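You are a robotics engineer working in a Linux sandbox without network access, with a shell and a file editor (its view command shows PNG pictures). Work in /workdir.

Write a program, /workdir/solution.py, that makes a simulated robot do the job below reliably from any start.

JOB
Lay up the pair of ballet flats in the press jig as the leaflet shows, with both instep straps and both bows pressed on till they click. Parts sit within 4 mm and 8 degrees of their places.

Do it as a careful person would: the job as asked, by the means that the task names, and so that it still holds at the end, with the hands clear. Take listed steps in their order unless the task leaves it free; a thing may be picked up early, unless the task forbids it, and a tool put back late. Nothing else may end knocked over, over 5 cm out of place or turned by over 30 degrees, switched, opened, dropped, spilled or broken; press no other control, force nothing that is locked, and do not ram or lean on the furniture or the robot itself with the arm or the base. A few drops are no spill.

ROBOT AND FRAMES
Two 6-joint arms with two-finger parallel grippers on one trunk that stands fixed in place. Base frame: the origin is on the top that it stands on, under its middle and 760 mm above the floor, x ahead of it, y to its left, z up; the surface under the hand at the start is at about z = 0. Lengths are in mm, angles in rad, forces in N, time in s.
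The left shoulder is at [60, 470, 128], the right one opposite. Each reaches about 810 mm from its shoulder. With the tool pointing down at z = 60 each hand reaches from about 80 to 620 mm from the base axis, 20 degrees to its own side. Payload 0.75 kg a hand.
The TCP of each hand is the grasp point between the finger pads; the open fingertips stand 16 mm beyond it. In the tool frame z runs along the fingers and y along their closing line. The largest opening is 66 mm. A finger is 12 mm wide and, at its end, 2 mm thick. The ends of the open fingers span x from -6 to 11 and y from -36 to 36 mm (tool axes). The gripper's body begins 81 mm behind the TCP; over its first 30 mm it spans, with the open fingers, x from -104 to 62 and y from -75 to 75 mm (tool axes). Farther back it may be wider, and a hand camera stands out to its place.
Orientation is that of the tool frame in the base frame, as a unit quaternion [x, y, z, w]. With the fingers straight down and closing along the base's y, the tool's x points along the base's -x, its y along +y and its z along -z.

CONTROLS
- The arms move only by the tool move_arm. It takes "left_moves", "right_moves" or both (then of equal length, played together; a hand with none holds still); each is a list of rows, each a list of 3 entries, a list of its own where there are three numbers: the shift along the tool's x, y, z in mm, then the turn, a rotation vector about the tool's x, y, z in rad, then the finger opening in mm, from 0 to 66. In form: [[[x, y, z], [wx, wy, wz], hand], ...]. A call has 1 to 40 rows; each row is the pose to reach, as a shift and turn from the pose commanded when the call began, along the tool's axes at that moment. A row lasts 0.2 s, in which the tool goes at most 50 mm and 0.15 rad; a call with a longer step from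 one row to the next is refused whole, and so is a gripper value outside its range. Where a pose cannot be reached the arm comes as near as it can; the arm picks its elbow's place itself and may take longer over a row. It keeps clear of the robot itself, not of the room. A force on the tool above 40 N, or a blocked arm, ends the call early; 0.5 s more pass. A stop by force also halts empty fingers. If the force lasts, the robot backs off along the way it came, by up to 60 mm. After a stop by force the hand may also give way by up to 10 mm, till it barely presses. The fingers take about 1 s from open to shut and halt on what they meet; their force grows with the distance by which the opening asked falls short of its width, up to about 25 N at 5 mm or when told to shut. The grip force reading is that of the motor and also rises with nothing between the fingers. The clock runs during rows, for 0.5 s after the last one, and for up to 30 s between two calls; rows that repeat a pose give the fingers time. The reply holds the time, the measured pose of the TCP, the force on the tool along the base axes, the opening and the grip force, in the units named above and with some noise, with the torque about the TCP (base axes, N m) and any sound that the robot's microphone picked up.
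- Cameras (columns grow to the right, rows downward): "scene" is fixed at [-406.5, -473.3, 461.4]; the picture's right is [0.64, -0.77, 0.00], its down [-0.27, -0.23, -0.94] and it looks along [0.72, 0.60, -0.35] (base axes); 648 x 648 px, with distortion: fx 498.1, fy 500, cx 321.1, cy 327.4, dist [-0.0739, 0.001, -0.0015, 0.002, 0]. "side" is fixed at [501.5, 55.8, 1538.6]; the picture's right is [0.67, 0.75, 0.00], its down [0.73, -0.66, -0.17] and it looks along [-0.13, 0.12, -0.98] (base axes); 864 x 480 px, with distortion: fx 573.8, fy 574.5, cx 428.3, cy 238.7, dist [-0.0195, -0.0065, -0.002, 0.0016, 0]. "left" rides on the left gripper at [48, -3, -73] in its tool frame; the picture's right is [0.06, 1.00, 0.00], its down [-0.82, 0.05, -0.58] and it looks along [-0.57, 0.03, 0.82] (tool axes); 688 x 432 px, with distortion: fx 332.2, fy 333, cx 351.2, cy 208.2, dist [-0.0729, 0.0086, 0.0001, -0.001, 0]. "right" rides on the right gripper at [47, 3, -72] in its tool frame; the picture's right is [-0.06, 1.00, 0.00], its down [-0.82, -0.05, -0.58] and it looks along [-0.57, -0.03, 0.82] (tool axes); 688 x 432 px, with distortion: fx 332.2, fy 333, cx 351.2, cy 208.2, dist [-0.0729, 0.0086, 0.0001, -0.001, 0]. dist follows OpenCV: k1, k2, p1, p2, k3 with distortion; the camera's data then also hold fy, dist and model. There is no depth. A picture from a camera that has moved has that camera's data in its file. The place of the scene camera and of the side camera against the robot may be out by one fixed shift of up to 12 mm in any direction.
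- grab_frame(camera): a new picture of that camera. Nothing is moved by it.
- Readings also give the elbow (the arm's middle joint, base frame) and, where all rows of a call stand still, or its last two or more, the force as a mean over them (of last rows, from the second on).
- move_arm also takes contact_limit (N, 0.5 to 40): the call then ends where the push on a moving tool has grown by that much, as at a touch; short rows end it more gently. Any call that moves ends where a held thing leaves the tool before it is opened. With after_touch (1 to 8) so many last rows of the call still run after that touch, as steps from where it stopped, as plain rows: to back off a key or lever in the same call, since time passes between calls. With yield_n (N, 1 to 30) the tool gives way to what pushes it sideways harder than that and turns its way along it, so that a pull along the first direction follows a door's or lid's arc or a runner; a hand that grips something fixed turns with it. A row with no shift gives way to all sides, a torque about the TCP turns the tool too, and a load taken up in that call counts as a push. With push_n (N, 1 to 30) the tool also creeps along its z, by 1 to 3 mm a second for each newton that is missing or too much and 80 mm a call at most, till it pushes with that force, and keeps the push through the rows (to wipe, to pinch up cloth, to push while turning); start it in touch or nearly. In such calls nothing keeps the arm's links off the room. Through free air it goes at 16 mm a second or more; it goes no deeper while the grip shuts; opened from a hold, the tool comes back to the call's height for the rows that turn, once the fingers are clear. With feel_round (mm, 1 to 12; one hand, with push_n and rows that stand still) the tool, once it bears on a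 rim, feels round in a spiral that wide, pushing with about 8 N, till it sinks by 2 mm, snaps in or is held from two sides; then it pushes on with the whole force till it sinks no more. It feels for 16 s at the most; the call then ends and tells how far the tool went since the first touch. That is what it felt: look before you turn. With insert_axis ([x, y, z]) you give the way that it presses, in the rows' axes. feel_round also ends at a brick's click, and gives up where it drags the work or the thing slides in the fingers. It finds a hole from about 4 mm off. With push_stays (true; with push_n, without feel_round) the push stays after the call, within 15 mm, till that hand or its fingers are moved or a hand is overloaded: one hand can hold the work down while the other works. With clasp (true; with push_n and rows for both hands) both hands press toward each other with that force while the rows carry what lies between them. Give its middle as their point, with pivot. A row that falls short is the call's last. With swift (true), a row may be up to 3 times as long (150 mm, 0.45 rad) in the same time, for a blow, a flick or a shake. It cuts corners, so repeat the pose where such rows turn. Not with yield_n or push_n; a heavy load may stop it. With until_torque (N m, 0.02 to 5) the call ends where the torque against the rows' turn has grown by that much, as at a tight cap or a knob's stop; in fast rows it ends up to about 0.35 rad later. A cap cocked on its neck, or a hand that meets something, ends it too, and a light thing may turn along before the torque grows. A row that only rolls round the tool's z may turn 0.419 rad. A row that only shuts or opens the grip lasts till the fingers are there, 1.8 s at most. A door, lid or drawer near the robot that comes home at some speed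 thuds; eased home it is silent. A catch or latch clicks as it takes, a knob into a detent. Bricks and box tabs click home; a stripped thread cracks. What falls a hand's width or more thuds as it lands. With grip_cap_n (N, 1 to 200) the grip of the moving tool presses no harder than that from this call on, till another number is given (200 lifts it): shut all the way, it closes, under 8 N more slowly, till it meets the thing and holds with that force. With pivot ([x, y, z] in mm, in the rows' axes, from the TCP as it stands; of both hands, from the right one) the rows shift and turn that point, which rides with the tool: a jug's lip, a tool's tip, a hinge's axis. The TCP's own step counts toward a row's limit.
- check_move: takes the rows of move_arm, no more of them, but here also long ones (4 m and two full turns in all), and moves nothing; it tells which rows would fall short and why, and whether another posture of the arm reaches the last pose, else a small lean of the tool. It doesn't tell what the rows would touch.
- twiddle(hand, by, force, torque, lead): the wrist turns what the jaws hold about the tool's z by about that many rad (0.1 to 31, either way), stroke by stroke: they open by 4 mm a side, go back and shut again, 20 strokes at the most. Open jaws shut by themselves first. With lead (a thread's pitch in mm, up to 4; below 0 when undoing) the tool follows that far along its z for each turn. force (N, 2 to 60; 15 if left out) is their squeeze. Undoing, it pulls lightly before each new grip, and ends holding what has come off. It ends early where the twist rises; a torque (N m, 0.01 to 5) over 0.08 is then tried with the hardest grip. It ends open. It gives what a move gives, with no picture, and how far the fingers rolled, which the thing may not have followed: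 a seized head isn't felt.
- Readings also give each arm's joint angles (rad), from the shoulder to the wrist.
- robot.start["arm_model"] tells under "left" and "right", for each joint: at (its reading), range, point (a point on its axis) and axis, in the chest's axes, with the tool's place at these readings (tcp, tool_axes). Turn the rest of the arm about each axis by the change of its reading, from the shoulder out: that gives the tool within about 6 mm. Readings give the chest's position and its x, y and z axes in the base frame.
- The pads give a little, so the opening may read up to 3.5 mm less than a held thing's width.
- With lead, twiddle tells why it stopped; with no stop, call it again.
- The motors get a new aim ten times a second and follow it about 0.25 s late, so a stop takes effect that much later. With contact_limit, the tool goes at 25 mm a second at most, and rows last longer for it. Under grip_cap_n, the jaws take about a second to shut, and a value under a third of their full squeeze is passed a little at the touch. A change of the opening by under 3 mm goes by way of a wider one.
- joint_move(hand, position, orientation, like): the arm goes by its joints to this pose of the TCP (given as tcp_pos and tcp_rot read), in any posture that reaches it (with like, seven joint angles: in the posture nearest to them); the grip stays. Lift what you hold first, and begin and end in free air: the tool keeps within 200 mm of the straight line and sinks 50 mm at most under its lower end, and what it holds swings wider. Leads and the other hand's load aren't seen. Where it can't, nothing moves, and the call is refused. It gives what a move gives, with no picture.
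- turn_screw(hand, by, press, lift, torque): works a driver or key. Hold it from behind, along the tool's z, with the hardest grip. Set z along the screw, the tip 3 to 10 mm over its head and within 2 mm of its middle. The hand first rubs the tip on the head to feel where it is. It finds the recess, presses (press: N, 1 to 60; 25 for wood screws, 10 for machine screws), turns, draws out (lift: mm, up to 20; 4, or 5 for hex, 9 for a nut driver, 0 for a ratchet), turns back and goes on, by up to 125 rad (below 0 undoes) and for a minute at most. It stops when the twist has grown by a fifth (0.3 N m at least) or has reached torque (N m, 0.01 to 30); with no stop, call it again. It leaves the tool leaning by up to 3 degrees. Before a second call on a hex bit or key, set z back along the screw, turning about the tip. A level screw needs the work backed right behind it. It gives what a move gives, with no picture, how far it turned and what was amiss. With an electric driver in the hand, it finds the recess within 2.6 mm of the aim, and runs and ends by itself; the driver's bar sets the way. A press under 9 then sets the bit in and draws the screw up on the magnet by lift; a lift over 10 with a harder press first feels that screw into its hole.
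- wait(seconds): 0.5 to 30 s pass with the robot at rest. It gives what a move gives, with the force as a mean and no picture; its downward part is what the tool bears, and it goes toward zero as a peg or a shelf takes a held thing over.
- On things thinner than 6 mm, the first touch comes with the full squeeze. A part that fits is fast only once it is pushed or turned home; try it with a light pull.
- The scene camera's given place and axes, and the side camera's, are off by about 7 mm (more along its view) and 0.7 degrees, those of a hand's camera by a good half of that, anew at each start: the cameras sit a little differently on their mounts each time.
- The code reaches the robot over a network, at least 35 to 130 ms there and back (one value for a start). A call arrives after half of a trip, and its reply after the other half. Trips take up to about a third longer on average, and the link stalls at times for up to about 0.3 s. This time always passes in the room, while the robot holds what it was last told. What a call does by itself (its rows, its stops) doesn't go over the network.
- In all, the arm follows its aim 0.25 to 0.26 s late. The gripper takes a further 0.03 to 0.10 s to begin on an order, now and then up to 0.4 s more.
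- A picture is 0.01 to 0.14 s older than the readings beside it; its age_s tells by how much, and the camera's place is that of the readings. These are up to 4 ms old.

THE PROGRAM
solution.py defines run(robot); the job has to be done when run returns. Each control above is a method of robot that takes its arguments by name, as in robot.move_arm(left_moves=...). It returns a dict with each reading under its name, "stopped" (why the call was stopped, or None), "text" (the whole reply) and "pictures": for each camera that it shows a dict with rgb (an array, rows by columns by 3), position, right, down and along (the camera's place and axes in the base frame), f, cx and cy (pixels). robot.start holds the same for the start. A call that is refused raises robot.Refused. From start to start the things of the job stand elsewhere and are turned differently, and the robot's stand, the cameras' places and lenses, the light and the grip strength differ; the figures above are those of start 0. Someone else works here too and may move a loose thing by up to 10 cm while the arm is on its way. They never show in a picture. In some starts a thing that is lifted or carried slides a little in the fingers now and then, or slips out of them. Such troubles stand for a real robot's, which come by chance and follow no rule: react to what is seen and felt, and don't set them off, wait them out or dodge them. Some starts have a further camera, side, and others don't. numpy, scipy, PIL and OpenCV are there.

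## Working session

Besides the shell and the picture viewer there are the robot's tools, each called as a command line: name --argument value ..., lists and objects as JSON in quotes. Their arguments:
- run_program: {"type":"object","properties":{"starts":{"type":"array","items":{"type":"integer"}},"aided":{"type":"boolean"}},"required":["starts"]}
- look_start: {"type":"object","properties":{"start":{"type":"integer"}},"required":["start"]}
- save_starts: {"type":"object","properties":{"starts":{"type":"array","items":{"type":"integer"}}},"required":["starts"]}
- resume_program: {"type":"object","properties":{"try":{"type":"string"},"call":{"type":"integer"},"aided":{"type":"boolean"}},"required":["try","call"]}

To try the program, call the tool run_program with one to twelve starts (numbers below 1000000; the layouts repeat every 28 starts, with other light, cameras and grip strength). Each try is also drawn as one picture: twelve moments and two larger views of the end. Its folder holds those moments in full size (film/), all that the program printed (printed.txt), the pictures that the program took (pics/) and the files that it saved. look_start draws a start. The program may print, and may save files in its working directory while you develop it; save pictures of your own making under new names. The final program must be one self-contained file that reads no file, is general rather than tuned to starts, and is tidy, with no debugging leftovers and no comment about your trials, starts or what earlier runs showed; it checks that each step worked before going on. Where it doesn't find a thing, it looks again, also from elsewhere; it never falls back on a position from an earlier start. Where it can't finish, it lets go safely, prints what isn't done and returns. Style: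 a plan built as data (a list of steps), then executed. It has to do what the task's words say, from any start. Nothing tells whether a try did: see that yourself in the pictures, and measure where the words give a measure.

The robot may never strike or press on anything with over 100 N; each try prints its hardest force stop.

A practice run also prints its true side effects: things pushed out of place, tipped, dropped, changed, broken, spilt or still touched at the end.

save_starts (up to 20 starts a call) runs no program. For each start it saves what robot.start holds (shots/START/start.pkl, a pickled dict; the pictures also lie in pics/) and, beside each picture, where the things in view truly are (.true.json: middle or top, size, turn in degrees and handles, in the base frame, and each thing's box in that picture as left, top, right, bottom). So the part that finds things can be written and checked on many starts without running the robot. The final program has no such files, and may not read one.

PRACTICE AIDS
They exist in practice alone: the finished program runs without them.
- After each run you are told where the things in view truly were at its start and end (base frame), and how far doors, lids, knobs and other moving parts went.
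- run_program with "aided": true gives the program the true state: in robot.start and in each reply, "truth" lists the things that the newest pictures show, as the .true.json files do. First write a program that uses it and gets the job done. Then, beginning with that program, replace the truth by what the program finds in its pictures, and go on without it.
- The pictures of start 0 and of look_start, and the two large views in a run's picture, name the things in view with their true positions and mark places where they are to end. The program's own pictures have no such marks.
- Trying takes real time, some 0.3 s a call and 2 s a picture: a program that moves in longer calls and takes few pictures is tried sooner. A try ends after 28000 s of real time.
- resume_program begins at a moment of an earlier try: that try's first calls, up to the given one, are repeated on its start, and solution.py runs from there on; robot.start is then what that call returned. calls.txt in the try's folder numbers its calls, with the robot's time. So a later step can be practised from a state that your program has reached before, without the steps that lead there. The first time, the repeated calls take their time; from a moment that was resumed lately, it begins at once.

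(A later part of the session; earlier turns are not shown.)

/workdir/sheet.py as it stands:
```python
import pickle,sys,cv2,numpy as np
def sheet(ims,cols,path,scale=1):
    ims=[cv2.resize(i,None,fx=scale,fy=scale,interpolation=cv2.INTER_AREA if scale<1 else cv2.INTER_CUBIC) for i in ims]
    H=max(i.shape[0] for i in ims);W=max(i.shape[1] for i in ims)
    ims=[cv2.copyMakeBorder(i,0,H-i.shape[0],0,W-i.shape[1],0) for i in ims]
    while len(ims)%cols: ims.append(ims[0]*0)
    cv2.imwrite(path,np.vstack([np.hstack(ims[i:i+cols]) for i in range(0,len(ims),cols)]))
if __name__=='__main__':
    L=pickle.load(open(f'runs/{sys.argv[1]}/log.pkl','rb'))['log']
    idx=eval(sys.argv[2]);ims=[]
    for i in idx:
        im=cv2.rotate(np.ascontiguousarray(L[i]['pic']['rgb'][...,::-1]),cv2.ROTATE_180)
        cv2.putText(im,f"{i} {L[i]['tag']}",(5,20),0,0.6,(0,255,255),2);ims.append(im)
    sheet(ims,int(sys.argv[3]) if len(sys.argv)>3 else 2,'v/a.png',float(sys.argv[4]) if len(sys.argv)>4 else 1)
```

```bash
cd /workdir && ls && wc -l src/*.py *.py && cat src/a_geom.py src/b_colours.py src/c_mesh.py
```

```text
_all.py
cal.py
cal27.pkl
devlib.py
f1.py
f2.py
fit1.pkl
fit2.pkl
fitdev.py
kin0.py
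lib.py
ortho.py
pics
pm.py
rect.py
runs
sheet.py
shots
solution.py
src
start0
v
   71 src/a_geom.py
   27 src/b_colours.py
   84 src/c_mesh.py
  166 src/e_picture.py
  348 _all.py
   17 cal.py
   71 devlib.py
   18 f1.py
   12 f2.py
   93 fitdev.py
   38 kin0.py
    6 lib.py
   19 ortho.py
   90 pm.py
   20 rect.py
   14 sheet.py
   93 solution.py
 1187 total
import cv2
import numpy as np
from scipy.interpolate import CubicSpline
from scipy.spatial.transform import Rotation


# ---------------------------------------------------------------- poses (4 x 4, mm)

def pose(position=(0, 0, 0), rotation=None):
    T = np.eye(4)
    T[:3, 3] = position
    if rotation is not None:
        T[:3, :3] = rotation
    return T


def rot_y(a):
    c, s = np.cos(a), np.sin(a)
    return np.array([[c, 0, s], [0, 1, 0], [-s, 0, c]])


def rot_z(a):
    c, s = np.cos(a), np.sin(a)
    return np.array([[c, -s, 0], [s, c, 0], [0, 0, 1]])


def flat(x, y, z=0.0, yaw=0.0):
    return pose((x, y, z), rot_z(yaw))


def inv(T):
    return pose(-T[:3, :3].T @ T[:3, 3], T[:3, :3].T)


def carry(T, points):
    return np.asarray(points, float) @ T[:3, :3].T + T[:3, 3]


def step_pose(step):
    """The pose that a shift and a rotation vector stand for."""
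    return pose(step[:3], cv2.Rodrigues(np.array(step[3:6], float))[0])


def pose_step(T):
    return np.r_[T[:3, 3], Rotation.from_matrix(T[:3, :3]).as_rotvec()]


def skew(v):
    return np.array([[0, -v[2], v[1]], [v[2], 0, -v[0]], [-v[1], v[0], 0]])


def adjoint(T):
    """Rewrites a small step in the frame T as a step in T's parent frame."""
    R = T[:3, :3]
    return np.block([[R, skew(T[:3, 3]) @ R], [np.zeros((3, 3)), R]])


def heading(T):
    return np.arctan2(T[1, 0], T[0, 0])


def lean(T):
    return np.arccos(np.clip(T[2, 2], -1, 1))


def wrap(a):
    return (a + np.pi) % (2 * np.pi) - np.pi


def unit(v):
    return v / np.maximum(np.linalg.norm(v, axis=-1, keepdims=True), 1e-9)


# ---------------------------------------------------------------- materials

# red and blue against green (logarithms), their spread, and the logarithm of the brightness against the bench
MATERIALS = {
    "bench": (0.00, 0.00, 0.10, 0.0),
    "plate": (0.00, 0.09, 0.10, -0.1),
    "rubber": (-0.07, 0.08, 0.10, -0.8),
    "finger": (0.02, 0.04, 0.12, -1.6),
    "heel": (0.45, -0.27, 0.10, -0.9),
    "sole": (0.24, -0.35, 0.09, -0.2),
    "pocket": (0.25, -0.37, 0.11, -0.55),
    "wood": (0.26, -0.32, 0.09, -0.25),
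    "steel": (-0.04, 0.10, 0.14, -0.45),
    "cushion": (-0.46, -0.25, 0.12, -0.3),
    "insole": (0.08, -0.11, 0.07, 0.1),
    "window": (0.25, -0.33, 0.16, -0.5),
    "gel": (-0.80, 0.43, 0.16, -0.35),
    "pink": (0.85, 0.28, 0.14, -0.45),
    "lining": (0.25, -0.12, 0.16, -0.6),
    "piping": (0.16, 0.05, 0.14, 0.15),
    "gold": (0.26, -1.00, 0.20, -0.5),
    "ribbon": (0.03, 0.05, 0.08, 0.1),
}
MATERIAL_NUMBER = {name: number for number, name in enumerate(MATERIALS)}
MATERIAL_TABLE = np.array(list(MATERIALS.values()))


# ---------------------------------------------------------------- meshes

class Mesh:
    """Triangles of one material (and another on their backs), with the edges between them."""

    def __init__(self, points, faces, material, back=None, marks=True):
        self.points, self.faces = np.asarray(points, float), np.asarray(faces)
        self.material, self.back, self.marks = material, back or material, marks
        shared = {}
        for index, (a, b, c) in enumerate(self.faces):
            for i, j, third in ((a, b, c), (b, c, a), (c, a, b)):
                shared.setdefault((min(i, j), max(i, j)), []).append((index, third))
        self.edges = np.array(list(shared))
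        self.edge_faces = np.array([[s[0][0], s[-1][0]] for s in shared.values()])
        self.edge_third = np.array([s[0][1] for s in shared.values()])


def ring(outline, z):
    return np.c_[outline, np.broadcast_to(z, len(outline))]


def loft(rings, material, caps=(True, True), **options):
    """The surface through a row of closed rings that run anticlockwise, from the bottom up."""
    n, points, faces = len(rings[0]), list(np.vstack(rings)), []
    for k in range(len(rings) - 1):
        for i in range(n):
            a, b = k * n + i, k * n + (i + 1) % n
            faces += [(a, b, b + n), (a, b + n, a + n)]
    for wanted, k, order in zip(caps, (0, len(rings) - 1), (-1, 1)):
        if wanted:
            points.append(rings[k].mean(0))
            faces += [(k * n + i, k * n + (i + 1) % n, len(points) - 1)[::order] for i in range(n)]
    return Mesh(points, faces, material, **options)


def grown(outline, by):
    along = unit(unit(np.roll(outline, -1, 0) - outline) + unit(outline - np.roll(outline, 1, 0)))
    return outline + by * np.c_[along[:, 1], -along[:, 0]]


def slab(outline, bottom, top, material, bevel=0.0, **options):
    rings = [ring(outline, bottom), ring(outline, top - bevel)]
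    if bevel:
        rings.append(ring(grown(outline, -bevel), top))
    return loft(rings, material, **options)


def patch(outline, z, material):
    """A flat patch that stands for the shaded mouth of a pocket or hole."""
    return loft([ring(outline, z + 0.05)], material, caps=(False, True))


def rounded(length, width, radius, x=0.0, y=0.0, steps=3):
    corners = []
    for k, (sx, sy) in enumerate(((1, 1), (-1, 1), (-1, -1), (1, -1))):
        a = (k + np.linspace(0, 1, steps)) * np.pi / 2
        corners.append(np.c_[x + sx * (length / 2 - radius) + radius * np.cos(a),
                             y + sy * (width / 2 - radius) + radius * np.sin(a)])
    return np.vstack(corners)


def circle(radius, x=0.0, y=0.0, steps=12):
    a = np.arange(steps) * 2 * np.pi / steps
    return np.c_[x + radius * np.cos(a), y + radius * np.sin(a)]


def d_shape(length, width, radius, x=0.0, y=0.0):
    """A heel's outline: square in front, half round behind."""
    a = np.linspace(np.pi / 2, 3 * np.pi / 2, 17)
    back = np.c_[x - length / 2 + width / 2 * (1 + np.cos(a)), y + width / 2 * np.sin(a)]
    box = rounded(length, width, radius, x, y, 4)
    return np.vstack([box[:4], back, box[-4:]])


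def smooth(knots, between=2):
    knots = np.asarray(knots, float)
    curve = CubicSpline(np.arange(len(knots) + 1), np.vstack([knots, knots[:1]]), bc_type="periodic")
    return curve(np.arange(len(knots) * between) / between)


def mirrored(mesh):
    return Mesh(mesh.points * [1, -1, 1], mesh.faces[:, ::-1], mesh.material, mesh.back, mesh.marks)
```

```bash
cd /workdir && cat src/e_picture.py lib.py pm.py
```

```text
# ---------------------------------------------------------------- pictures and their edges

class Picture:
    """A camera's picture, balanced so that the bench is a plain grey."""

    def __init__(self, data, bench_colour=None):
        self.matrix = np.array([[data["f"], 0, data["cx"]], [0, data.get("fy", data["f"]), data["cy"]], [0, 0, 1]])
        self.dist = np.array(data.get("dist", np.zeros(5)), float)
        self.focal = data["f"]
        axes = Rotation.from_matrix(np.array([data["right"], data["down"], data["along"]]).T)
        self.given_pose = pose(data["position"], axes.as_matrix())
        rgb = np.asarray(data["rgb"], np.float32)
        self.size = np.array(rgb.shape[1::-1])
        self.bench_colour = self.find_bench_colour(rgb) if bench_colour is None else bench_colour
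        self.rgb = rgb * (self.bench_colour.mean() / self.bench_colour).astype(np.float32)

    @staticmethod
    def find_bench_colour(rgb):
        pixels = rgb[:rgb.shape[0] * 2 // 3:4, ::4].reshape(-1, 3)
        tints = tint(pixels)
        plain = (np.abs(tints) < 0.22).all(1) & (pixels.min(1) > 70) & (pixels.max(1) < 250)
        return np.median(pixels[plain], 0) if plain.sum() > 50 else np.ones(3)

    def pixels(self, points):
        """Where points, given in the camera's frame, show."""
        xy = points[..., :2] / np.maximum(points[..., 2:], 1e-3)
        x, y = np.moveaxis(np.clip(xy, -1.6, 1.6), -1, 0)
        k1, k2, p1, p2, k3 = self.dist
        r2 = x * x + y * y
        radial = 1 + r2 * (k1 + r2 * (k2 + r2 * k3))
        u = x * radial + 2 * p1 * x * y + p2 * (r2 + 2 * x * x)
        v = y * radial + p1 * (r2 + 2 * y * y) + 2 * p2 * x * y
        return np.stack([u, v], -1) * np.diag(self.matrix)[:2] + self.matrix[:2, 2]

    def rays(self, pixels):
        xy = cv2.undistortPoints(np.asarray(pixels, float).reshape(-1, 1, 2), self.matrix, self.dist)[:, 0]
        return np.c_[xy, np.ones(len(xy))]

    def shows(self, points, border=4):
        uv = self.pixels(points)
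        return (points[..., 2] > 0) & (uv > border).all(-1) & (uv < self.size - 1 - border).all(-1)

    def colours(self, points):
        uv = self.pixels(points).astype(np.float32)
        return cv2.remap(self.rgb, uv[..., 0], uv[..., 1], cv2.INTER_LINEAR, borderMode=cv2.BORDER_REPLICATE)


def tint(rgb):
    """Red and blue against green, as logarithms: nearly the same in light and shade."""
    return np.log((rgb[..., ::2] + 8) / (rgb[..., 1:2] + 8))


def likeness(tints, materials):
    """From 0 to 1: how well tints fit the materials with these numbers."""
    centre, spread = MATERIAL_TABLE[materials, :2], MATERIAL_TABLE[materials, 2:3]
    hue = unit(centre)
    off = tints - centre
    along = (off * hue).sum(-1, keepdims=True)
    looser = spread + 0.3 * np.linalg.norm(centre, axis=-1, keepdims=True)
    return np.exp(-0.5 * ((((off - along * hue) / spread) ** 2).sum(-1) + ((along / looser) ** 2)[..., 0]))


class View:
    """What a camera should see of some bodies, each given as (name, meshes, pose in the camera's frame)."""

    def __init__(self, picture, bodies):
        self.picture, self.pieces = picture, []
        for name, meshes, T in bodies:
            for mesh in meshes:
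                points = carry(T, mesh.points)
                if (points[:, 2] > 10).any():
                    self.pieces.append((name, mesh, points))

    def cast(self, rays):
        """The depth and the material that each ray meets first."""
        depth, material = np.full(len(rays), np.inf), np.full(len(rays), MATERIAL_NUMBER["bench"])
        for _, mesh, points in self.pieces:
            xy = points[:, :2] / np.maximum(points[:, 2:], 1e-3)
            near = np.flatnonzero(((rays[:, :2] >= xy.min(0)) & (rays[:, :2] <= xy.max(0))).all(1))
            if not len(near):
                continue
            a, b, c = points[mesh.faces].transpose(1, 0, 2)
            sides = np.stack([np.cross(a, b), np.cross(b, c), np.cross(c, a)])
            volume = (sides[0] * c).sum(1)
            shares = rays[near].astype(np.float32) @ (sides * np.sign(volume)[:, None]).transpose(0, 2, 1).astype(np.float32)
            reach = np.where(shares.min(0) >= 0, np.abs(volume) / np.maximum(shares.sum(0), 1e-9), np.inf)
            face = reach.argmin(1)
            reach = reach[np.arange(len(near)), face]
            first = reach < depth[near]
            depth[near[first]] = reach[first]
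            material[near[first]] = np.where(volume[face[first]] < 0, MATERIAL_NUMBER[mesh.material], MATERIAL_NUMBER[mesh.back])
        return depth, material

    def marks(self, wanted, spacing=5.0):
        """Points on the outlines of the wanted bodies that are in sight, with the materials on their two sides."""
        rows = []
        for piece, (name, mesh, points) in enumerate(self.pieces):
            if name not in wanted or not mesh.marks:
                continue
            a, b, c = points[mesh.faces].transpose(1, 0, 2)
            facing = ((np.cross(a, b) * c).sum(1) < 0)[mesh.edge_faces]
            outline = (facing[:, 0] != facing[:, 1]) | (mesh.edge_faces[:, 0] == mesh.edge_faces[:, 1])
            edges = np.flatnonzero(outline & (points[mesh.edges][..., 2] > 10).all(1))
            ends = points[mesh.edges[edges]]
            lengths = np.linalg.norm(np.diff(ends[..., :2] / ends[..., 2:], axis=1)[:, 0], axis=1) * self.picture.focal
            total = np.r_[0, np.cumsum(np.minimum(lengths, 600))]
            stations = np.arange(spacing / 2, total[-1], spacing)
            k = np.searchsorted(total, stations, side="right") - 1
            share = (stations - total[k]) / np.diff(total)[k]
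            rows.append(np.c_[ends[k, 0] + share[:, None] * (ends[k, 1] - ends[k, 0]), unit(ends[k, 1] - ends[k, 0]),
                              points[mesh.edge_third[edges[k]]], np.full(len(k), piece), edges[k], share])
        rows = np.vstack(rows + [np.zeros((0, 12))])
        rows = rows[self.picture.shows(rows[:, :3])]
        points, tangents = rows[:, :3], rows[:, 3:6]
        outward = np.cross(points, tangents)
        flip = np.where((outward * rows[:, 6:9]).sum(1) > 0, -1, 1)[:, None]
        rays = points / points[:, 2:]
        aside = np.c_[unit((outward * flip)[:, :2]), np.zeros(len(rays))] / self.picture.focal
        depth, material = self.cast(np.vstack([rays + aside * k for k in (-0.05, -1.5, 1.5, -5, 5)]))
        depth, material = depth.reshape(5, -1), material.reshape(5, -1)
        own = np.array([self.pieces[int(p)][0] for p in rows[:, 9]], object)
        finger = np.array([str(name).endswith("finger") for name in own], bool)
        keep = (depth[0] > points[:, 2] - 2.0) & (material[1] != material[2])
        keep &= finger | (material != MATERIAL_NUMBER["finger"]).all(0)
        return {"body": own[keep], "point": points[keep], "tangent": (tangents * flip)[keep],
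                "inner": material[1, keep], "outer": material[2, keep], "source": rows[keep, 9:]}


def edge_strength(picture, points, tangents, inner, outer, reach):
    """How much each pixel across the marks looks like their edge; also the marks' rays and normals."""
    rays = points / points[:, 2:]
    normals = np.c_[unit(np.cross(points, tangents)[:, :2]), np.zeros(len(rays))]
    along = np.c_[-normals[:, 1], normals[:, 0], normals[:, 2]] / picture.focal
    across = np.arange(-reach - 3, reach + 4)[None, :, None] / picture.focal
    line = rays[:, None] + normals[:, None] * across
    profile = sum(picture.colours(line + along[:, None] * k) for k in (-1.2, 0, 1.2)) / 3
    slope = (profile[:, 2:] - profile[:, :-2]) / 2
    size = np.linalg.norm(slope, axis=2)
    before, after = profile[:, 1:-5], profile[:, 5:-1]
    fit = (0.15 + likeness(tint(before), inner[:, None])) * (0.4 + likeness(tint(after), outer[:, None])) / 1.61
    expected = MATERIAL_TABLE[outer, 3] - MATERIAL_TABLE[inner, 3]
    brighter = np.sign(slope[:, 2:-2].sum(2))
    fit *= np.where((np.abs(expected) > 0.3)[:, None] & (brighter != np.sign(expected)[:, None]), 0.15, 1.0)
    low, middle, high = size[:, 1:-3], size[:, 2:-2], size[:, 3:-1]
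    fit *= (middle >= low) & (middle > high) & picture.shows(line[:, 3:-3], 2)
    offsets = np.arange(-reach, reach + 1) + 0.5 * (low - high) / np.minimum(low - 2 * middle + high, -1e-6)
    return fit * middle / (middle + 12) * (middle > 2.5), offsets, rays, normals


def find_edges(picture, points, tangents, inner, outer, reach):
    """For each mark the likeliest edge within reach pixels: its ray, its normal and a weight from 0 to 1."""
    strength, offsets, rays, normals = edge_strength(picture, points, tangents, inner, outer, reach)
    best = (strength * np.exp(-0.5 * (np.arange(-reach, reach + 1) / (0.8 * reach)) ** 2)).argmax(1)
    index = np.arange(len(best))
    weight = np.clip(strength[index, best] / 0.35, 0, 1)
    shift = np.where(weight > 0, offsets[index, best], 0)
    return rays + normals * shift[:, None] / picture.focal, normals, weight


def misfit(picture, points, rays, normals):
    """How many pixels the points lie off the edges found, and how that changes with a step of the points."""
    off = ((points / points[:, 2:] - rays) * normals).sum(1) * picture.focal
    pull = np.c_[normals[:, :2], -(normals[:, :2] * points[:, :2]).sum(1) / points[:, 2]] * picture.focal / points[:, 2:]
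    return off, np.c_[pull, np.cross(points, pull)]
import glob,pickle,sys,time,os
_src=''.join(open(f).read() for f in sorted(glob.glob('/workdir/src/*.py')))
exec(compile(_src,'/workdir/_all.py','exec'))
open('/workdir/_all.py','w').write(_src)
np.set_printoptions(precision=2,suppress=True,linewidth=200)
from sheet import sheet
from lib import *
P0=dict(
 plate=np.array([222.,190,8,0]), # L W H x
 pad=np.array([125.,55,16,22,52.]), # L W top x y
 rim=np.array([52.,48,3,-74,52,3,12.]), # L W r x y thick top
 heel=np.array([50.,46,2,8]),
 peg=np.array([-7.,10,3]),
 lastoff=np.zeros(22),
 sole=np.array([3.5,14,1.2,9.5,3.0]), # grow, height, inner grow, floor
 holes=np.array([-76.5,-59.5,3.4]),
 slot=np.array([56.,14,-19,0]),
 bed=np.array([44.,36,3,39,0]),
 insole=np.array([3.,31,25,4,-66]),
 shank=np.array([54.,12,2.5]),
 cushion=np.array([42.,34,4,4,0.8]),
 gel=np.array([29.,23,5,6,1.2]),
 tray=np.array([180.,128,5,0,0]),
 strap=np.array([12.,26.5,14,30,2,2.4]), # width, half span, straight, top, thick, exponent
 stud=np.array([3.3,5.5]),
 wing=np.array([4.,3,17,8.5,19,6.5,0,10,1.5,2]),
 knot=np.array([5.,4.2,10]),
 top=np.zeros((22,2)), mid=np.zeros((22,2)),
 ledge=np.array([-13.,14,27.5,-27.5,17.5,21]),
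 button=np.array([48.,-2.,28,5.5]),
 piping=np.array([1.2]),
 upscale=np.array([0.]),
)
LAST=np.array([[95,-7.5],[92.5,2],[84,13],[70,22],[55,27],[38,29.5],[20,28],[-5,24.5],[-40,23],[-70,22.7],[-86.5,17.5],[-95,0],
               [-86.5,-17.5],[-70,-22.5],[-40,-21.5],[-15,-21.3],[5,-24.5],[25,-30],[46,-33.5],[64,-32],[80,-26],[91.5,-16.5]],float)
TOP=np.array([[35,-1,28],[34.5,3,28],[32,8.5,28],[27,13.5,28],[20,17,28.5],[10,19.5,29],[-4,20.5,30],[-20,20.5,32],[-45,20.5,36],[-71,20,41],[-86,15,43.3],[-94,0,44],
              [-86,-15,43.3],[-71,-20,41],[-45,-19.5,36],[-25,-19,32.5],[-8,-19.5,30],[6,-20,29],[18,-19,28.5],[27,-15.5,28],[32,-10.5,28],[34.5,-5,28]],float)
def normals(k):
    return grown(k,1)-k
def last(P): return LAST+normals(LAST)*P['lastoff'][:,None]
def upper_knots(P):
    b=ring(grown(last(P),P['upscale'][0]),0)
    t=TOP+np.c_[normals(TOP[:,:2])*P['top'][:,:1],P['top'][:,1]]
    m=np.c_[b[:,:2],t[:,2]*0.65]; m[:,:2]+=normals(LAST)*P['mid'][:,:1]; m[:,2]+=P['mid'][:,1]
    return b,m,t
def build(kind,P):
    if kind[0]=='-': return [mirrored(m) for m in build(kind[1:],P)]
    if kind=='jig':
        L,W,H,x=P['plate']; out=[slab(rounded(L,W,1,x,0,2),0,H,'plate',0.8)]
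        for s in (1,-1):
            l,w,t,x,y=P['pad']; out.append(slab(rounded(l,w,1.5,x,s*y,2),H,t,'rubber',0.8))
            l,w,r,x,y,th,t=P['rim']; o=d_shape(l,w,r,x,s*y); g=grown(o,th)
            out.append(loft([ring(o,H),ring(g,H),ring(g,t),ring(o,t),ring(o,H)][1:],'rubber',caps=(False,False)))
        return out
    if kind=='heel':
        l,w,r,h=P['heel']; return [slab(d_shape(l,w,r),0,h,'heel',0.4)]
    if kind=='sole':
        o=smooth(last(P)); g,h,gi,fl,gb=P['sole']
        out=[loft([ring(grown(o,gb),0),ring(grown(o,g),2),ring(grown(o,g),h),ring(grown(o,gi),h),ring(grown(o,gi),fl)],'sole')]
        a,b,r=P['holes']; out+=[patch(circle(r,x),fl,'pocket') for x in (a,b)]
        l,w,x,y=P['slot']; out.append(patch(rounded(l,w,1,x,y,2),fl,'pocket'))
        l,w,r,x,y=P['bed']; out.append(patch(rounded(l,w,r,x,y),fl,'pocket'))
        return out
    if kind=='insole':
        h,l,w,r,x=P['insole']; return [slab(smooth(last(P)),0,h,'insole'),patch(rounded(l,w,r,x),h,'window')]
    if kind=='shank':
        l,w,h=P['shank']; return [slab(rounded(l,w,0.5,steps=2),0,h,'steel')]
    if kind in('cushion','gel'):
        l,w,r,h,b=P[kind]; return [slab(rounded(l,w,r,steps=4),0,h,kind,b)]
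    if kind=='tray':
        l,w,h,x,y=P['tray']; return [slab(rounded(l,w,0.5,x,y,2),0,h,'wood')]
    if kind=='strap':
        w,hs,st,top,th,e=P['strap']; a=np.linspace(0,np.pi,15)
        arch=np.c_[hs*np.sign(np.cos(a))*np.abs(np.cos(a))**(2/e),st+(top-st)*np.abs(np.sin(a))**(2/e)]
        arch=np.vstack([[hs,0],arch,[-hs,0]]); t=unit(np.gradient(arch,axis=0)); inner=arch+th*np.c_[-t[:,1],t[:,0]]
        rings=[np.array([[w/2,*i],[w/2,*o],[-w/2,*o],[-w/2,*i]]) for o,i in zip(arch,inner)]
        r,z=P['stud']; c=circle(1)
        return [loft(rings,'pink'),loft([np.c_[c[:,1]*k,np.full(12,y),z+c[:,0]*k] for k,y in((r,hs),(r*0.7,hs+1.3))],'gold')]
    if kind=='bow':
        y0,x0,y1,x1,y2,x2,zb,zt,dz,dz0=P['wing']; out=[]
        rings=[]
        for y,x,d in((y0,x0,dz0),(y1,x1,0),(y2,x2,dz)):
            b=min(1.5,x/2); rings.append(np.array([[a,y,z] for a,z in((x,zt-d-b),(x,zb+d+b),(x-b,zb+d),(b-x,zb+d),(-x,zb+d+b),(-x,zt-d-b),(b-x,zt-d),(x-b,zt-d))]))
        w=loft(rings,'ribbon'); rx,ry,h=P['knot']
        k=loft([ring(circle(1)*[rx*s,ry*s],z*h) for s,z in((0.7,0),(1,0.2),(1,0.8),(0.7,1))],'gold')
        return [w,mirrored(w),k]
    if kind=='upper':
        b,m,t=[smooth(k) for k in upper_knots(P)]
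        rings=[(1-s)**2*b+2*s*(1-s)*m+s*s*t for s in np.linspace(0,1,6)]
        out=[loft(rings,'pink',caps=(False,False),back='lining')]
        r=P['piping'][0]
        out.append(loft([ring(grown(t[:,:2],r*np.cos(a)),t[:,2]+r*np.sin(a)) for a in np.arange(7)*np.pi/3-np.pi/2],'piping',caps=(False,False)))
        x,l,ya,yb,z0,z1=P['ledge']
        out+=[slab(rounded(l,7,0.5,x,y,2),z0,z1,'gold') for y in(ya-3.5,yb+3.5)]
        x,y,z,r=P['button']; out.append(slab(circle(r,x,y),z-3,z,'gold'))
        return out
```

```bash
cd /workdir && cat devlib.py fitdev.py cal.py
```

```text
import numpy as np, time, pickle, os, sys
from scipy.spatial.transform import Rotation as Rot
import cv2
np.set_printoptions(precision=1,suppress=True,linewidth=200)
D = Rot.from_quat([0,1,0,0])
JI=[0,1,3,4,5,6]
def ori(yaw=0, tilt=0, roll=0):
    return Rot.from_euler('z', yaw, degrees=True)*Rot.from_euler('y', -tilt, degrees=True)*Rot.from_euler('x', roll, degrees=True)*D
def Rz(a): c,s=np.cos(a),np.sin(a); return np.array([[c,-s,0],[s,c,0],[0,0,1]])
def Ry(a): c,s=np.cos(a),np.sin(a); return np.array([[c,0,s],[0,1,0],[-s,0,c]])
SG={'left':-1,'right':1}
def fk(h,q):
    g=SG[h]; R=Rz(g*q[0])@Ry(q[1]); p=np.array([60,-470*g,128.])+R@[60,0,300]
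    R=R@Ry(q[2]); p=p+R[:,2]*300
    R=R@Rz(g*q[3])@Ry(q[4])@Rz(g*q[5])
    return p+R[:,2]*200,R
def ik(h,p,R):
    g=SG[h]; w=p-R[:,2]*200-[60,-470*g,128.]
    a=np.arctan2(w[1],w[0]); r=np.hypot(w[0],w[1]); d=np.hypot(r,w[2]); L=np.hypot(60,300); b=np.arctan2(60,300)
    c=(d*d-L*L-300**2)/(2*L*300)
    if abs(c)>1: return None
    e=np.arccos(c); q2=np.arctan2(r,w[2])-np.arctan2(300*np.sin(e),L+300*np.cos(e))-b; q3=e+b
    M=(Rz(a)@Ry(q2+q3)).T@R
    return np.array([g*a,q2,q3,g*np.arctan2(M[1,2],M[0,2]),np.arccos(np.clip(M[2,2],-1,1)),g*np.arctan2(M[2,1],-M[2,0])])
CAM = {'left':(np.array([48,-3,-73.]),np.array([-0.57,0.03,0.82])),'right':(np.array([47,3,-72.]),np.array([-0.57,-0.03,0.82]))}
class Dev:
    def __init__(s, robot):
        s.robot=robot; s.r=robot.start; s.log=[]; s.moves=[]
        s.cmd = {h: (np.array(robot.start[h+'_tcp_pos']), Rot.from_quat(robot.start[h+'_tcp_rot'])) for h in ('left','right')}
        s.w={h:66 for h in s.cmd}; s.quiet=False
    def pose(s,h): return np.array(s.r[h+'_tcp_pos']), Rot.from_quat(s.r[h+'_tcp_rot'])
    def note(s,h,kind):
        r=s.r; p,R=s.cmd[h]; pm,Rm=s.pose(h)
        s.moves.append((h,np.array(p,float),R.as_quat(),{k:v for k,v in r.items() if k not in('pictures','truth')},kind))
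        extra=[l for l in r['text'].split('\n') if not l.startswith(('left_','right_','chest','clock','left joints','right joints'))]
        if not s.quiet or extra: print(f"{r['clock']:.1f} {kind} {h} cmd {np.round(p,1)} err {np.round(pm-p,1)} rot {np.round(np.degrees((Rm*R.inv()).as_rotvec()),1)} F {r[h+'_wrist_force']} w {r[h+'_gripper_width']} g {r[h+'_gripper_force']}", r['stopped'] or '', *extra)
        return r
    def ok(s,h,p,R):
        q=ik(h,np.array(p,float),R.as_matrix())
        return q is not None and q[1]<1.2 and 0.3<q[2]<3.05 and q[4]<2.17 and abs(q[5])<3.0 and abs(q[0])<3
    def go(s, h, p, R, w=None, step=40, hold=1, **kw):
        if not s.ok(h,p,R): print('unreachable',p); return None
        if w is None: w=s.w[h]
        s.w[h]=w
        p0, R0 = s.cmd[h]
        d = R0.inv().apply(np.array(p)-p0); rv = (R0.inv()*R).as_rotvec()
        n = int(max(np.linalg.norm(d)/step, np.linalg.norm(rv)/0.14))+1
        rows = [[list(d*(i+1)/n), list(rv*(i+1)/n), w] for i in range(n)]
        rows += [rows[-1]]*hold
        s.r = s.robot.move_arm(**{h+'_moves': rows}, **kw)
        s.cmd[h] = (np.array(p,float), R)
        return s.note(h,'go')
    def jm(s,h,p,R):
        if not s.ok(h,p,R): print('unreachable',p); return None
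        q=ik(h,np.array(p,float),R.as_matrix())
        s.r=s.robot.joint_move(hand=h,position=[float(x) for x in p],orientation=list(R.as_quat()),like=list(np.insert(q,2,0)))
        s.cmd[h] = (np.array(p,float), R)
        return s.note(h,'jm')
    def wait(s,h,t):
        s.r=s.robot.wait(seconds=t); return s.note(h,'wait')
    def look(s,c,tag=''):
        r = s.robot.grab_frame(camera=c)
        e=dict(cam=c,tag=tag,pic=r['pictures'][c],truth=r.get('truth'),read={k:v for k,v in s.r.items() if k not in('pictures','truth')})
        s.log.append(e); return e
    def view(s,h,target,dist,yaw,tilt,tag='',off=12,jm=False):
        R=ori(yaw,tilt); c,a=CAM[h]
        ray=Rot.from_euler('y',off,degrees=True).apply(a/np.linalg.norm(a))
        p=np.array(target)-R.apply(c+ray*dist)
        if (s.jm if jm else s.go)(h,p,R): return s.look(h,tag)
    def save(s):
        pickle.dump(dict(log=s.log,moves=s.moves,start={k:v for k,v in s.robot.start.items() if k!='pictures'}),open('log.pkl','wb'))
from pm import *
import copy
def load(run):
    L=pickle.load(open(f'runs/{run}/log.pkl','rb'))['log']
    masks={}
    for h in('left','right'):
        ims=[e['pic']['rgb'].max(2) for e in L if e['cam']==h]
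        if ims: masks[h]=cv2.dilate((np.percentile(np.array(ims),80,axis=0)<85).astype(np.uint8),np.ones((13,13)))
    bc={h:np.median([Picture(e['pic']).bench_colour for e in L if e['cam']==h],0) for h in masks}
    for e in L: e['P']=Picture(e['pic'],bc[e['cam']]); e['mask']=masks[e['cam']]; e['T']=e['P'].given_pose.copy()
    return L
def scene(truth):
    S={}
    for t in truth:
        n=t['name'];k={'low heel':'heel','steel shank':'shank','forefoot cushion':'cushion','gel heel pad':'gel','instep strap':'strap','white bow':'bow'}.get(n)
        if k is None: k=('-' if n.startswith('right') else '')+n.split()[-1]
        T=flat(t['centre'][0],t['centre'][1],t['foot_top_z'][0],np.radians(t['yaw']+90))
        if k.lstrip('-') in('sole','insole','upper'): T=T@flat(0,-2 if k[0]=='-' else 2)
        S[k+str(len(S))]=[k,T]
    return S
def draw(e,S,P,marks=None,scale=2,crop=None):
    pic=e['P'];im=cv2.resize(np.ascontiguousarray(e['pic']['rgb'][...,::-1]),None,fx=scale,fy=scale,interpolation=cv2.INTER_CUBIC)
    Ti=inv(e['T']);m=View(pic,[(n,build(k,P),Ti@T) for n,(k,T) in S.items()]).marks(set(S),3)
    uv=(pic.pixels(m['point'])+0.5)*scale-0.5
    for u in uv: cv2.circle(im,(int(u[0]*8),int(u[1]*8)),6,(0,255,0),-1,cv2.LINE_AA,3)
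    if crop is not None:
        c=pic.pixels(carry(Ti,S[crop[0]][1][:3,3]+[0,0,8]))*scale; im=cv2.getRectSubPix(im,crop[1],(float(c[0]),float(c[1])))
    return cv2.rotate(im,cv2.ROTATE_180)
def unmasked(e,m):
    uv=e['P'].pixels(m['point']).round().astype(int);k=(e['mask'][uv[:,1],uv[:,0]]==0)&(m['point'][:,2]<420)
    return {a:b[k] for a,b in m.items()}
def coarse(e,S,meshes,R=45):
    pic=e['P'];Ti=inv(e['T']);m=unmasked(e,View(pic,[(n,meshes[k],Ti@T) for n,(k,T) in S.items()]).marks(set(S)))
    if len(m['point'])<10: return
    st,off,rays,nr=edge_strength(pic,m['point'],m['tangent'],m['inner'],m['outer'],R)
    from scipy.ndimage import maximum_filter1d,gaussian_filter1d
    st=gaussian_filter1d(maximum_filter1d(st,5,axis=1),1.5,axis=1)
    _,J=misfit(pic,m['point'],rays,nr)
    rng=np.random.default_rng(0);best=np.zeros(6);sig=np.array([4,4,4,.03,.03,.03])
    for it in range(6):
        c=best+rng.normal(size=(1500,6))*sig*0.6**it;c[0]=best
        k=np.clip(np.round(c@J.T).astype(int)+R,0,2*R);sc=st[np.arange(len(J)),k].sum(1)-((c/sig)**2).sum(1)*0.1
        best=c[sc.argmax()]
    e['T']=inv(step_pose(best)@Ti)
def adjust(L,S,P,free,reach,freeobj=(),prior=None,csig=(30,0.1),damp=None,verbose=True):
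    meshes={k:build(k,P) for k,_ in S.values()}
    keys=[(k,i) for k in free for i in range(P[k].size) if not (isinstance(free,dict) and free[k] is not None and i not in free[k])]
    dV={}
    for j,(k,i) in enumerate(keys):
        Q=copy.deepcopy(P);Q[k].flat[i]+=0.05
        for kind in meshes:
            if kind[0]=='-' and kind[1:] in meshes: continue
            if not DEP[kind.lstrip('-')]&{k}: continue
            for mi,(a,b) in enumerate(zip(meshes[kind],build(kind,Q))):
                d=(b.points-a.points)/0.05
                if np.abs(d).max()>1e-6:
                    dV.setdefault(id(a),[]).append((j,d))
                    if '-'+kind in meshes: dV.setdefault(id(meshes['-'+kind][mi]),[]).append((j,d*[1,-1,1]))
    names=list(S);n0=len(keys);n1=n0+3*len(names);N=n1+6*len(L);H=np.zeros((N,N));g=np.zeros(N);stats={}
    for ii,e in enumerate(L):
        pic=e['P'];Ti=inv(e['T']);v=View(pic,[(n,meshes[k],Ti@T) for n,(k,T) in S.items()]);m=unmasked(e,v.marks(set(S),4))
        sl=slice(n1+6*ii,n1+6*ii+6)
        W=np.diag(1/np.repeat(csig,3)**2.);r0=pose_step(Ti@e.get('T0',pic.given_pose));H[sl,sl]+=W;g[sl]+=W@r0
        if len(m['point'])==0: continue
        rays,nr,w=find_edges(pic,m['point'],m['tangent'],m['inner'],m['outer'],reach)
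        off,Jc=misfit(pic,m['point'],rays,nr);w=w/(1+(off/max(0.7,reach/4))**2)
        J=np.zeros((len(off),n1+6));J[:,n1:]=Jc
        for p in np.unique(m['source'][:,0]).astype(int):
            k=m['source'][:,0]==p;name,mesh,_=v.pieces[p];Tco=Ti@S[name][1]
            o=names.index(name);J[k,n0+3*o:n0+3*o+3]=(Jc[k]@adjoint(Tco))[:,[0,1,5]]
            ed=mesh.edges[m['source'][k,1].astype(int)];sh=m['source'][k,2:3];pull=Jc[k,:3]@Tco[:3,:3]
            for j,d in dV.get(id(mesh),[]): J[k,j]=((d[ed[:,0]]*(1-sh)+d[ed[:,1]]*sh)*pull).sum(1)
            stats.setdefault((S[name][0].lstrip('-'),mesh.material),[]).append(np.c_[off[k],w[k]])
        idx=np.r_[np.arange(n1),np.arange(sl.start,sl.stop)]
        H[np.ix_(idx,idx)]+=J.T@(J*w[:,None]);g[idx]+=J.T@(w*off)
        e['n']=w.sum();e['info']=Jc.T@(Jc*w[:,None])
    for j,(k,i) in enumerate(keys):
        H[j,j]+=0.1+0.3;g[j]+=0.1*(P[k].flat[i]-P0[k].flat[i])
    for k,lam in (('top',3.),('mid',1.),('lastoff',1.)):
        if k in free:
            base=[j for j,(kk,_) in enumerate(keys) if kk==k];c=P[k].size//22
            Dm=np.kron(np.roll(np.eye(22),1,0)+np.roll(np.eye(22),-1,0)-2*np.eye(22),np.eye(c));A=lam*Dm.T@Dm
            H[np.ix_(base,base)]+=A;g[base]+=A@P[k].ravel()
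    for o,n in enumerate(names):
        sl=slice(n0+3*o,n0+3*o+3);s=np.array([20,20,.2]) if n in freeobj else np.array([.06,.3 if S[n][0].lstrip('-') in('sole','insole','upper') else .06,.001])
        W=np.diag(1/s**2);H[sl,sl]+=W;g[sl]+=W@pose_step(inv(prior[n][1])@S[n][1])[[0,1,5]]
    x=-np.linalg.solve(H,g)
    for j,(k,i) in enumerate(keys): P[k].flat[i]+=x[j]
    for o,n in enumerate(names): a=x[n0+3*o:n0+3*o+3];S[n][1]=S[n][1]@flat(a[0],a[1],0,a[2])
    for ii,e in enumerate(L): e['T']=inv(step_pose(x[n1+6*ii:n1+6*ii+6])@inv(e['T']))
    if verbose:
        print(reach,' '.join(f"{k[0]}/{k[1]}:{np.median(np.abs(a[a[:,1]>0,0])) if (a[:,1]>0).any() else 9:.2f}({a[:,1].mean():.2f})" for k,a in ((k,np.vstack(a)) for k,a in stats.items())))
DEP=dict(jig={'plate','pad','rim'},heel={'heel'},sole={'lastoff','sole','holes','slot','bed'},insole={'lastoff','insole'},shank={'shank'},cushion={'cushion'},gel={'gel'},tray={'tray'},strap={'strap','stud'},bow={'wing','knot'},upper={'lastoff','top','mid','ledge','button','piping','upscale'})
from lib import *
import devlib as dl
from scipy.optimize import least_squares
def tool(r,h): return pose(r[h+'_tcp_pos'],Rotation.from_quat(r[h+'_tcp_rot']).as_matrix())
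def fkT(h,q): return pose(*dl.fk(h,q))
if __name__=='__main__':
  C=pickle.load(open(sys.argv[1],'rb'))
  for h in('left','right'):
    E=[e for e in C if e['h']==h]
    M=[inv(tool(e['read'],h))@e['given'] for e in E]
    ms=np.array([pose_step(m) for m in M]);print('mount',np.median(ms,0).round(4).tolist(),ms.std(0))
    M=step_pose(np.median(ms,0))
    for i,e in enumerate(E):
        Tr=e['given']@inv(M);e['q']=dl.ik(h,Tr[:3,3],Tr[:3,:3]);Tt=e['T']@inv(M)
        e['qt']=dl.ik(h,Tt[:3,3],Tt[:3,:3])
        sd=np.sqrt(np.diag(np.linalg.inv(e['info'])))
        if i%2==0 and sd[:3].max()<0.8: print(e['tag'][:6].ljust(6),'q',e['q'].round(1),'tcp err',(Tt[:3,3]-Tr[:3,3]).round(1),np.degrees(pose_step(inv(Tr)@Tt)[3:]).round(1),'dq',None if e['qt'] is None else (wrap(e['qt']-e['q'])*1000).round())
```

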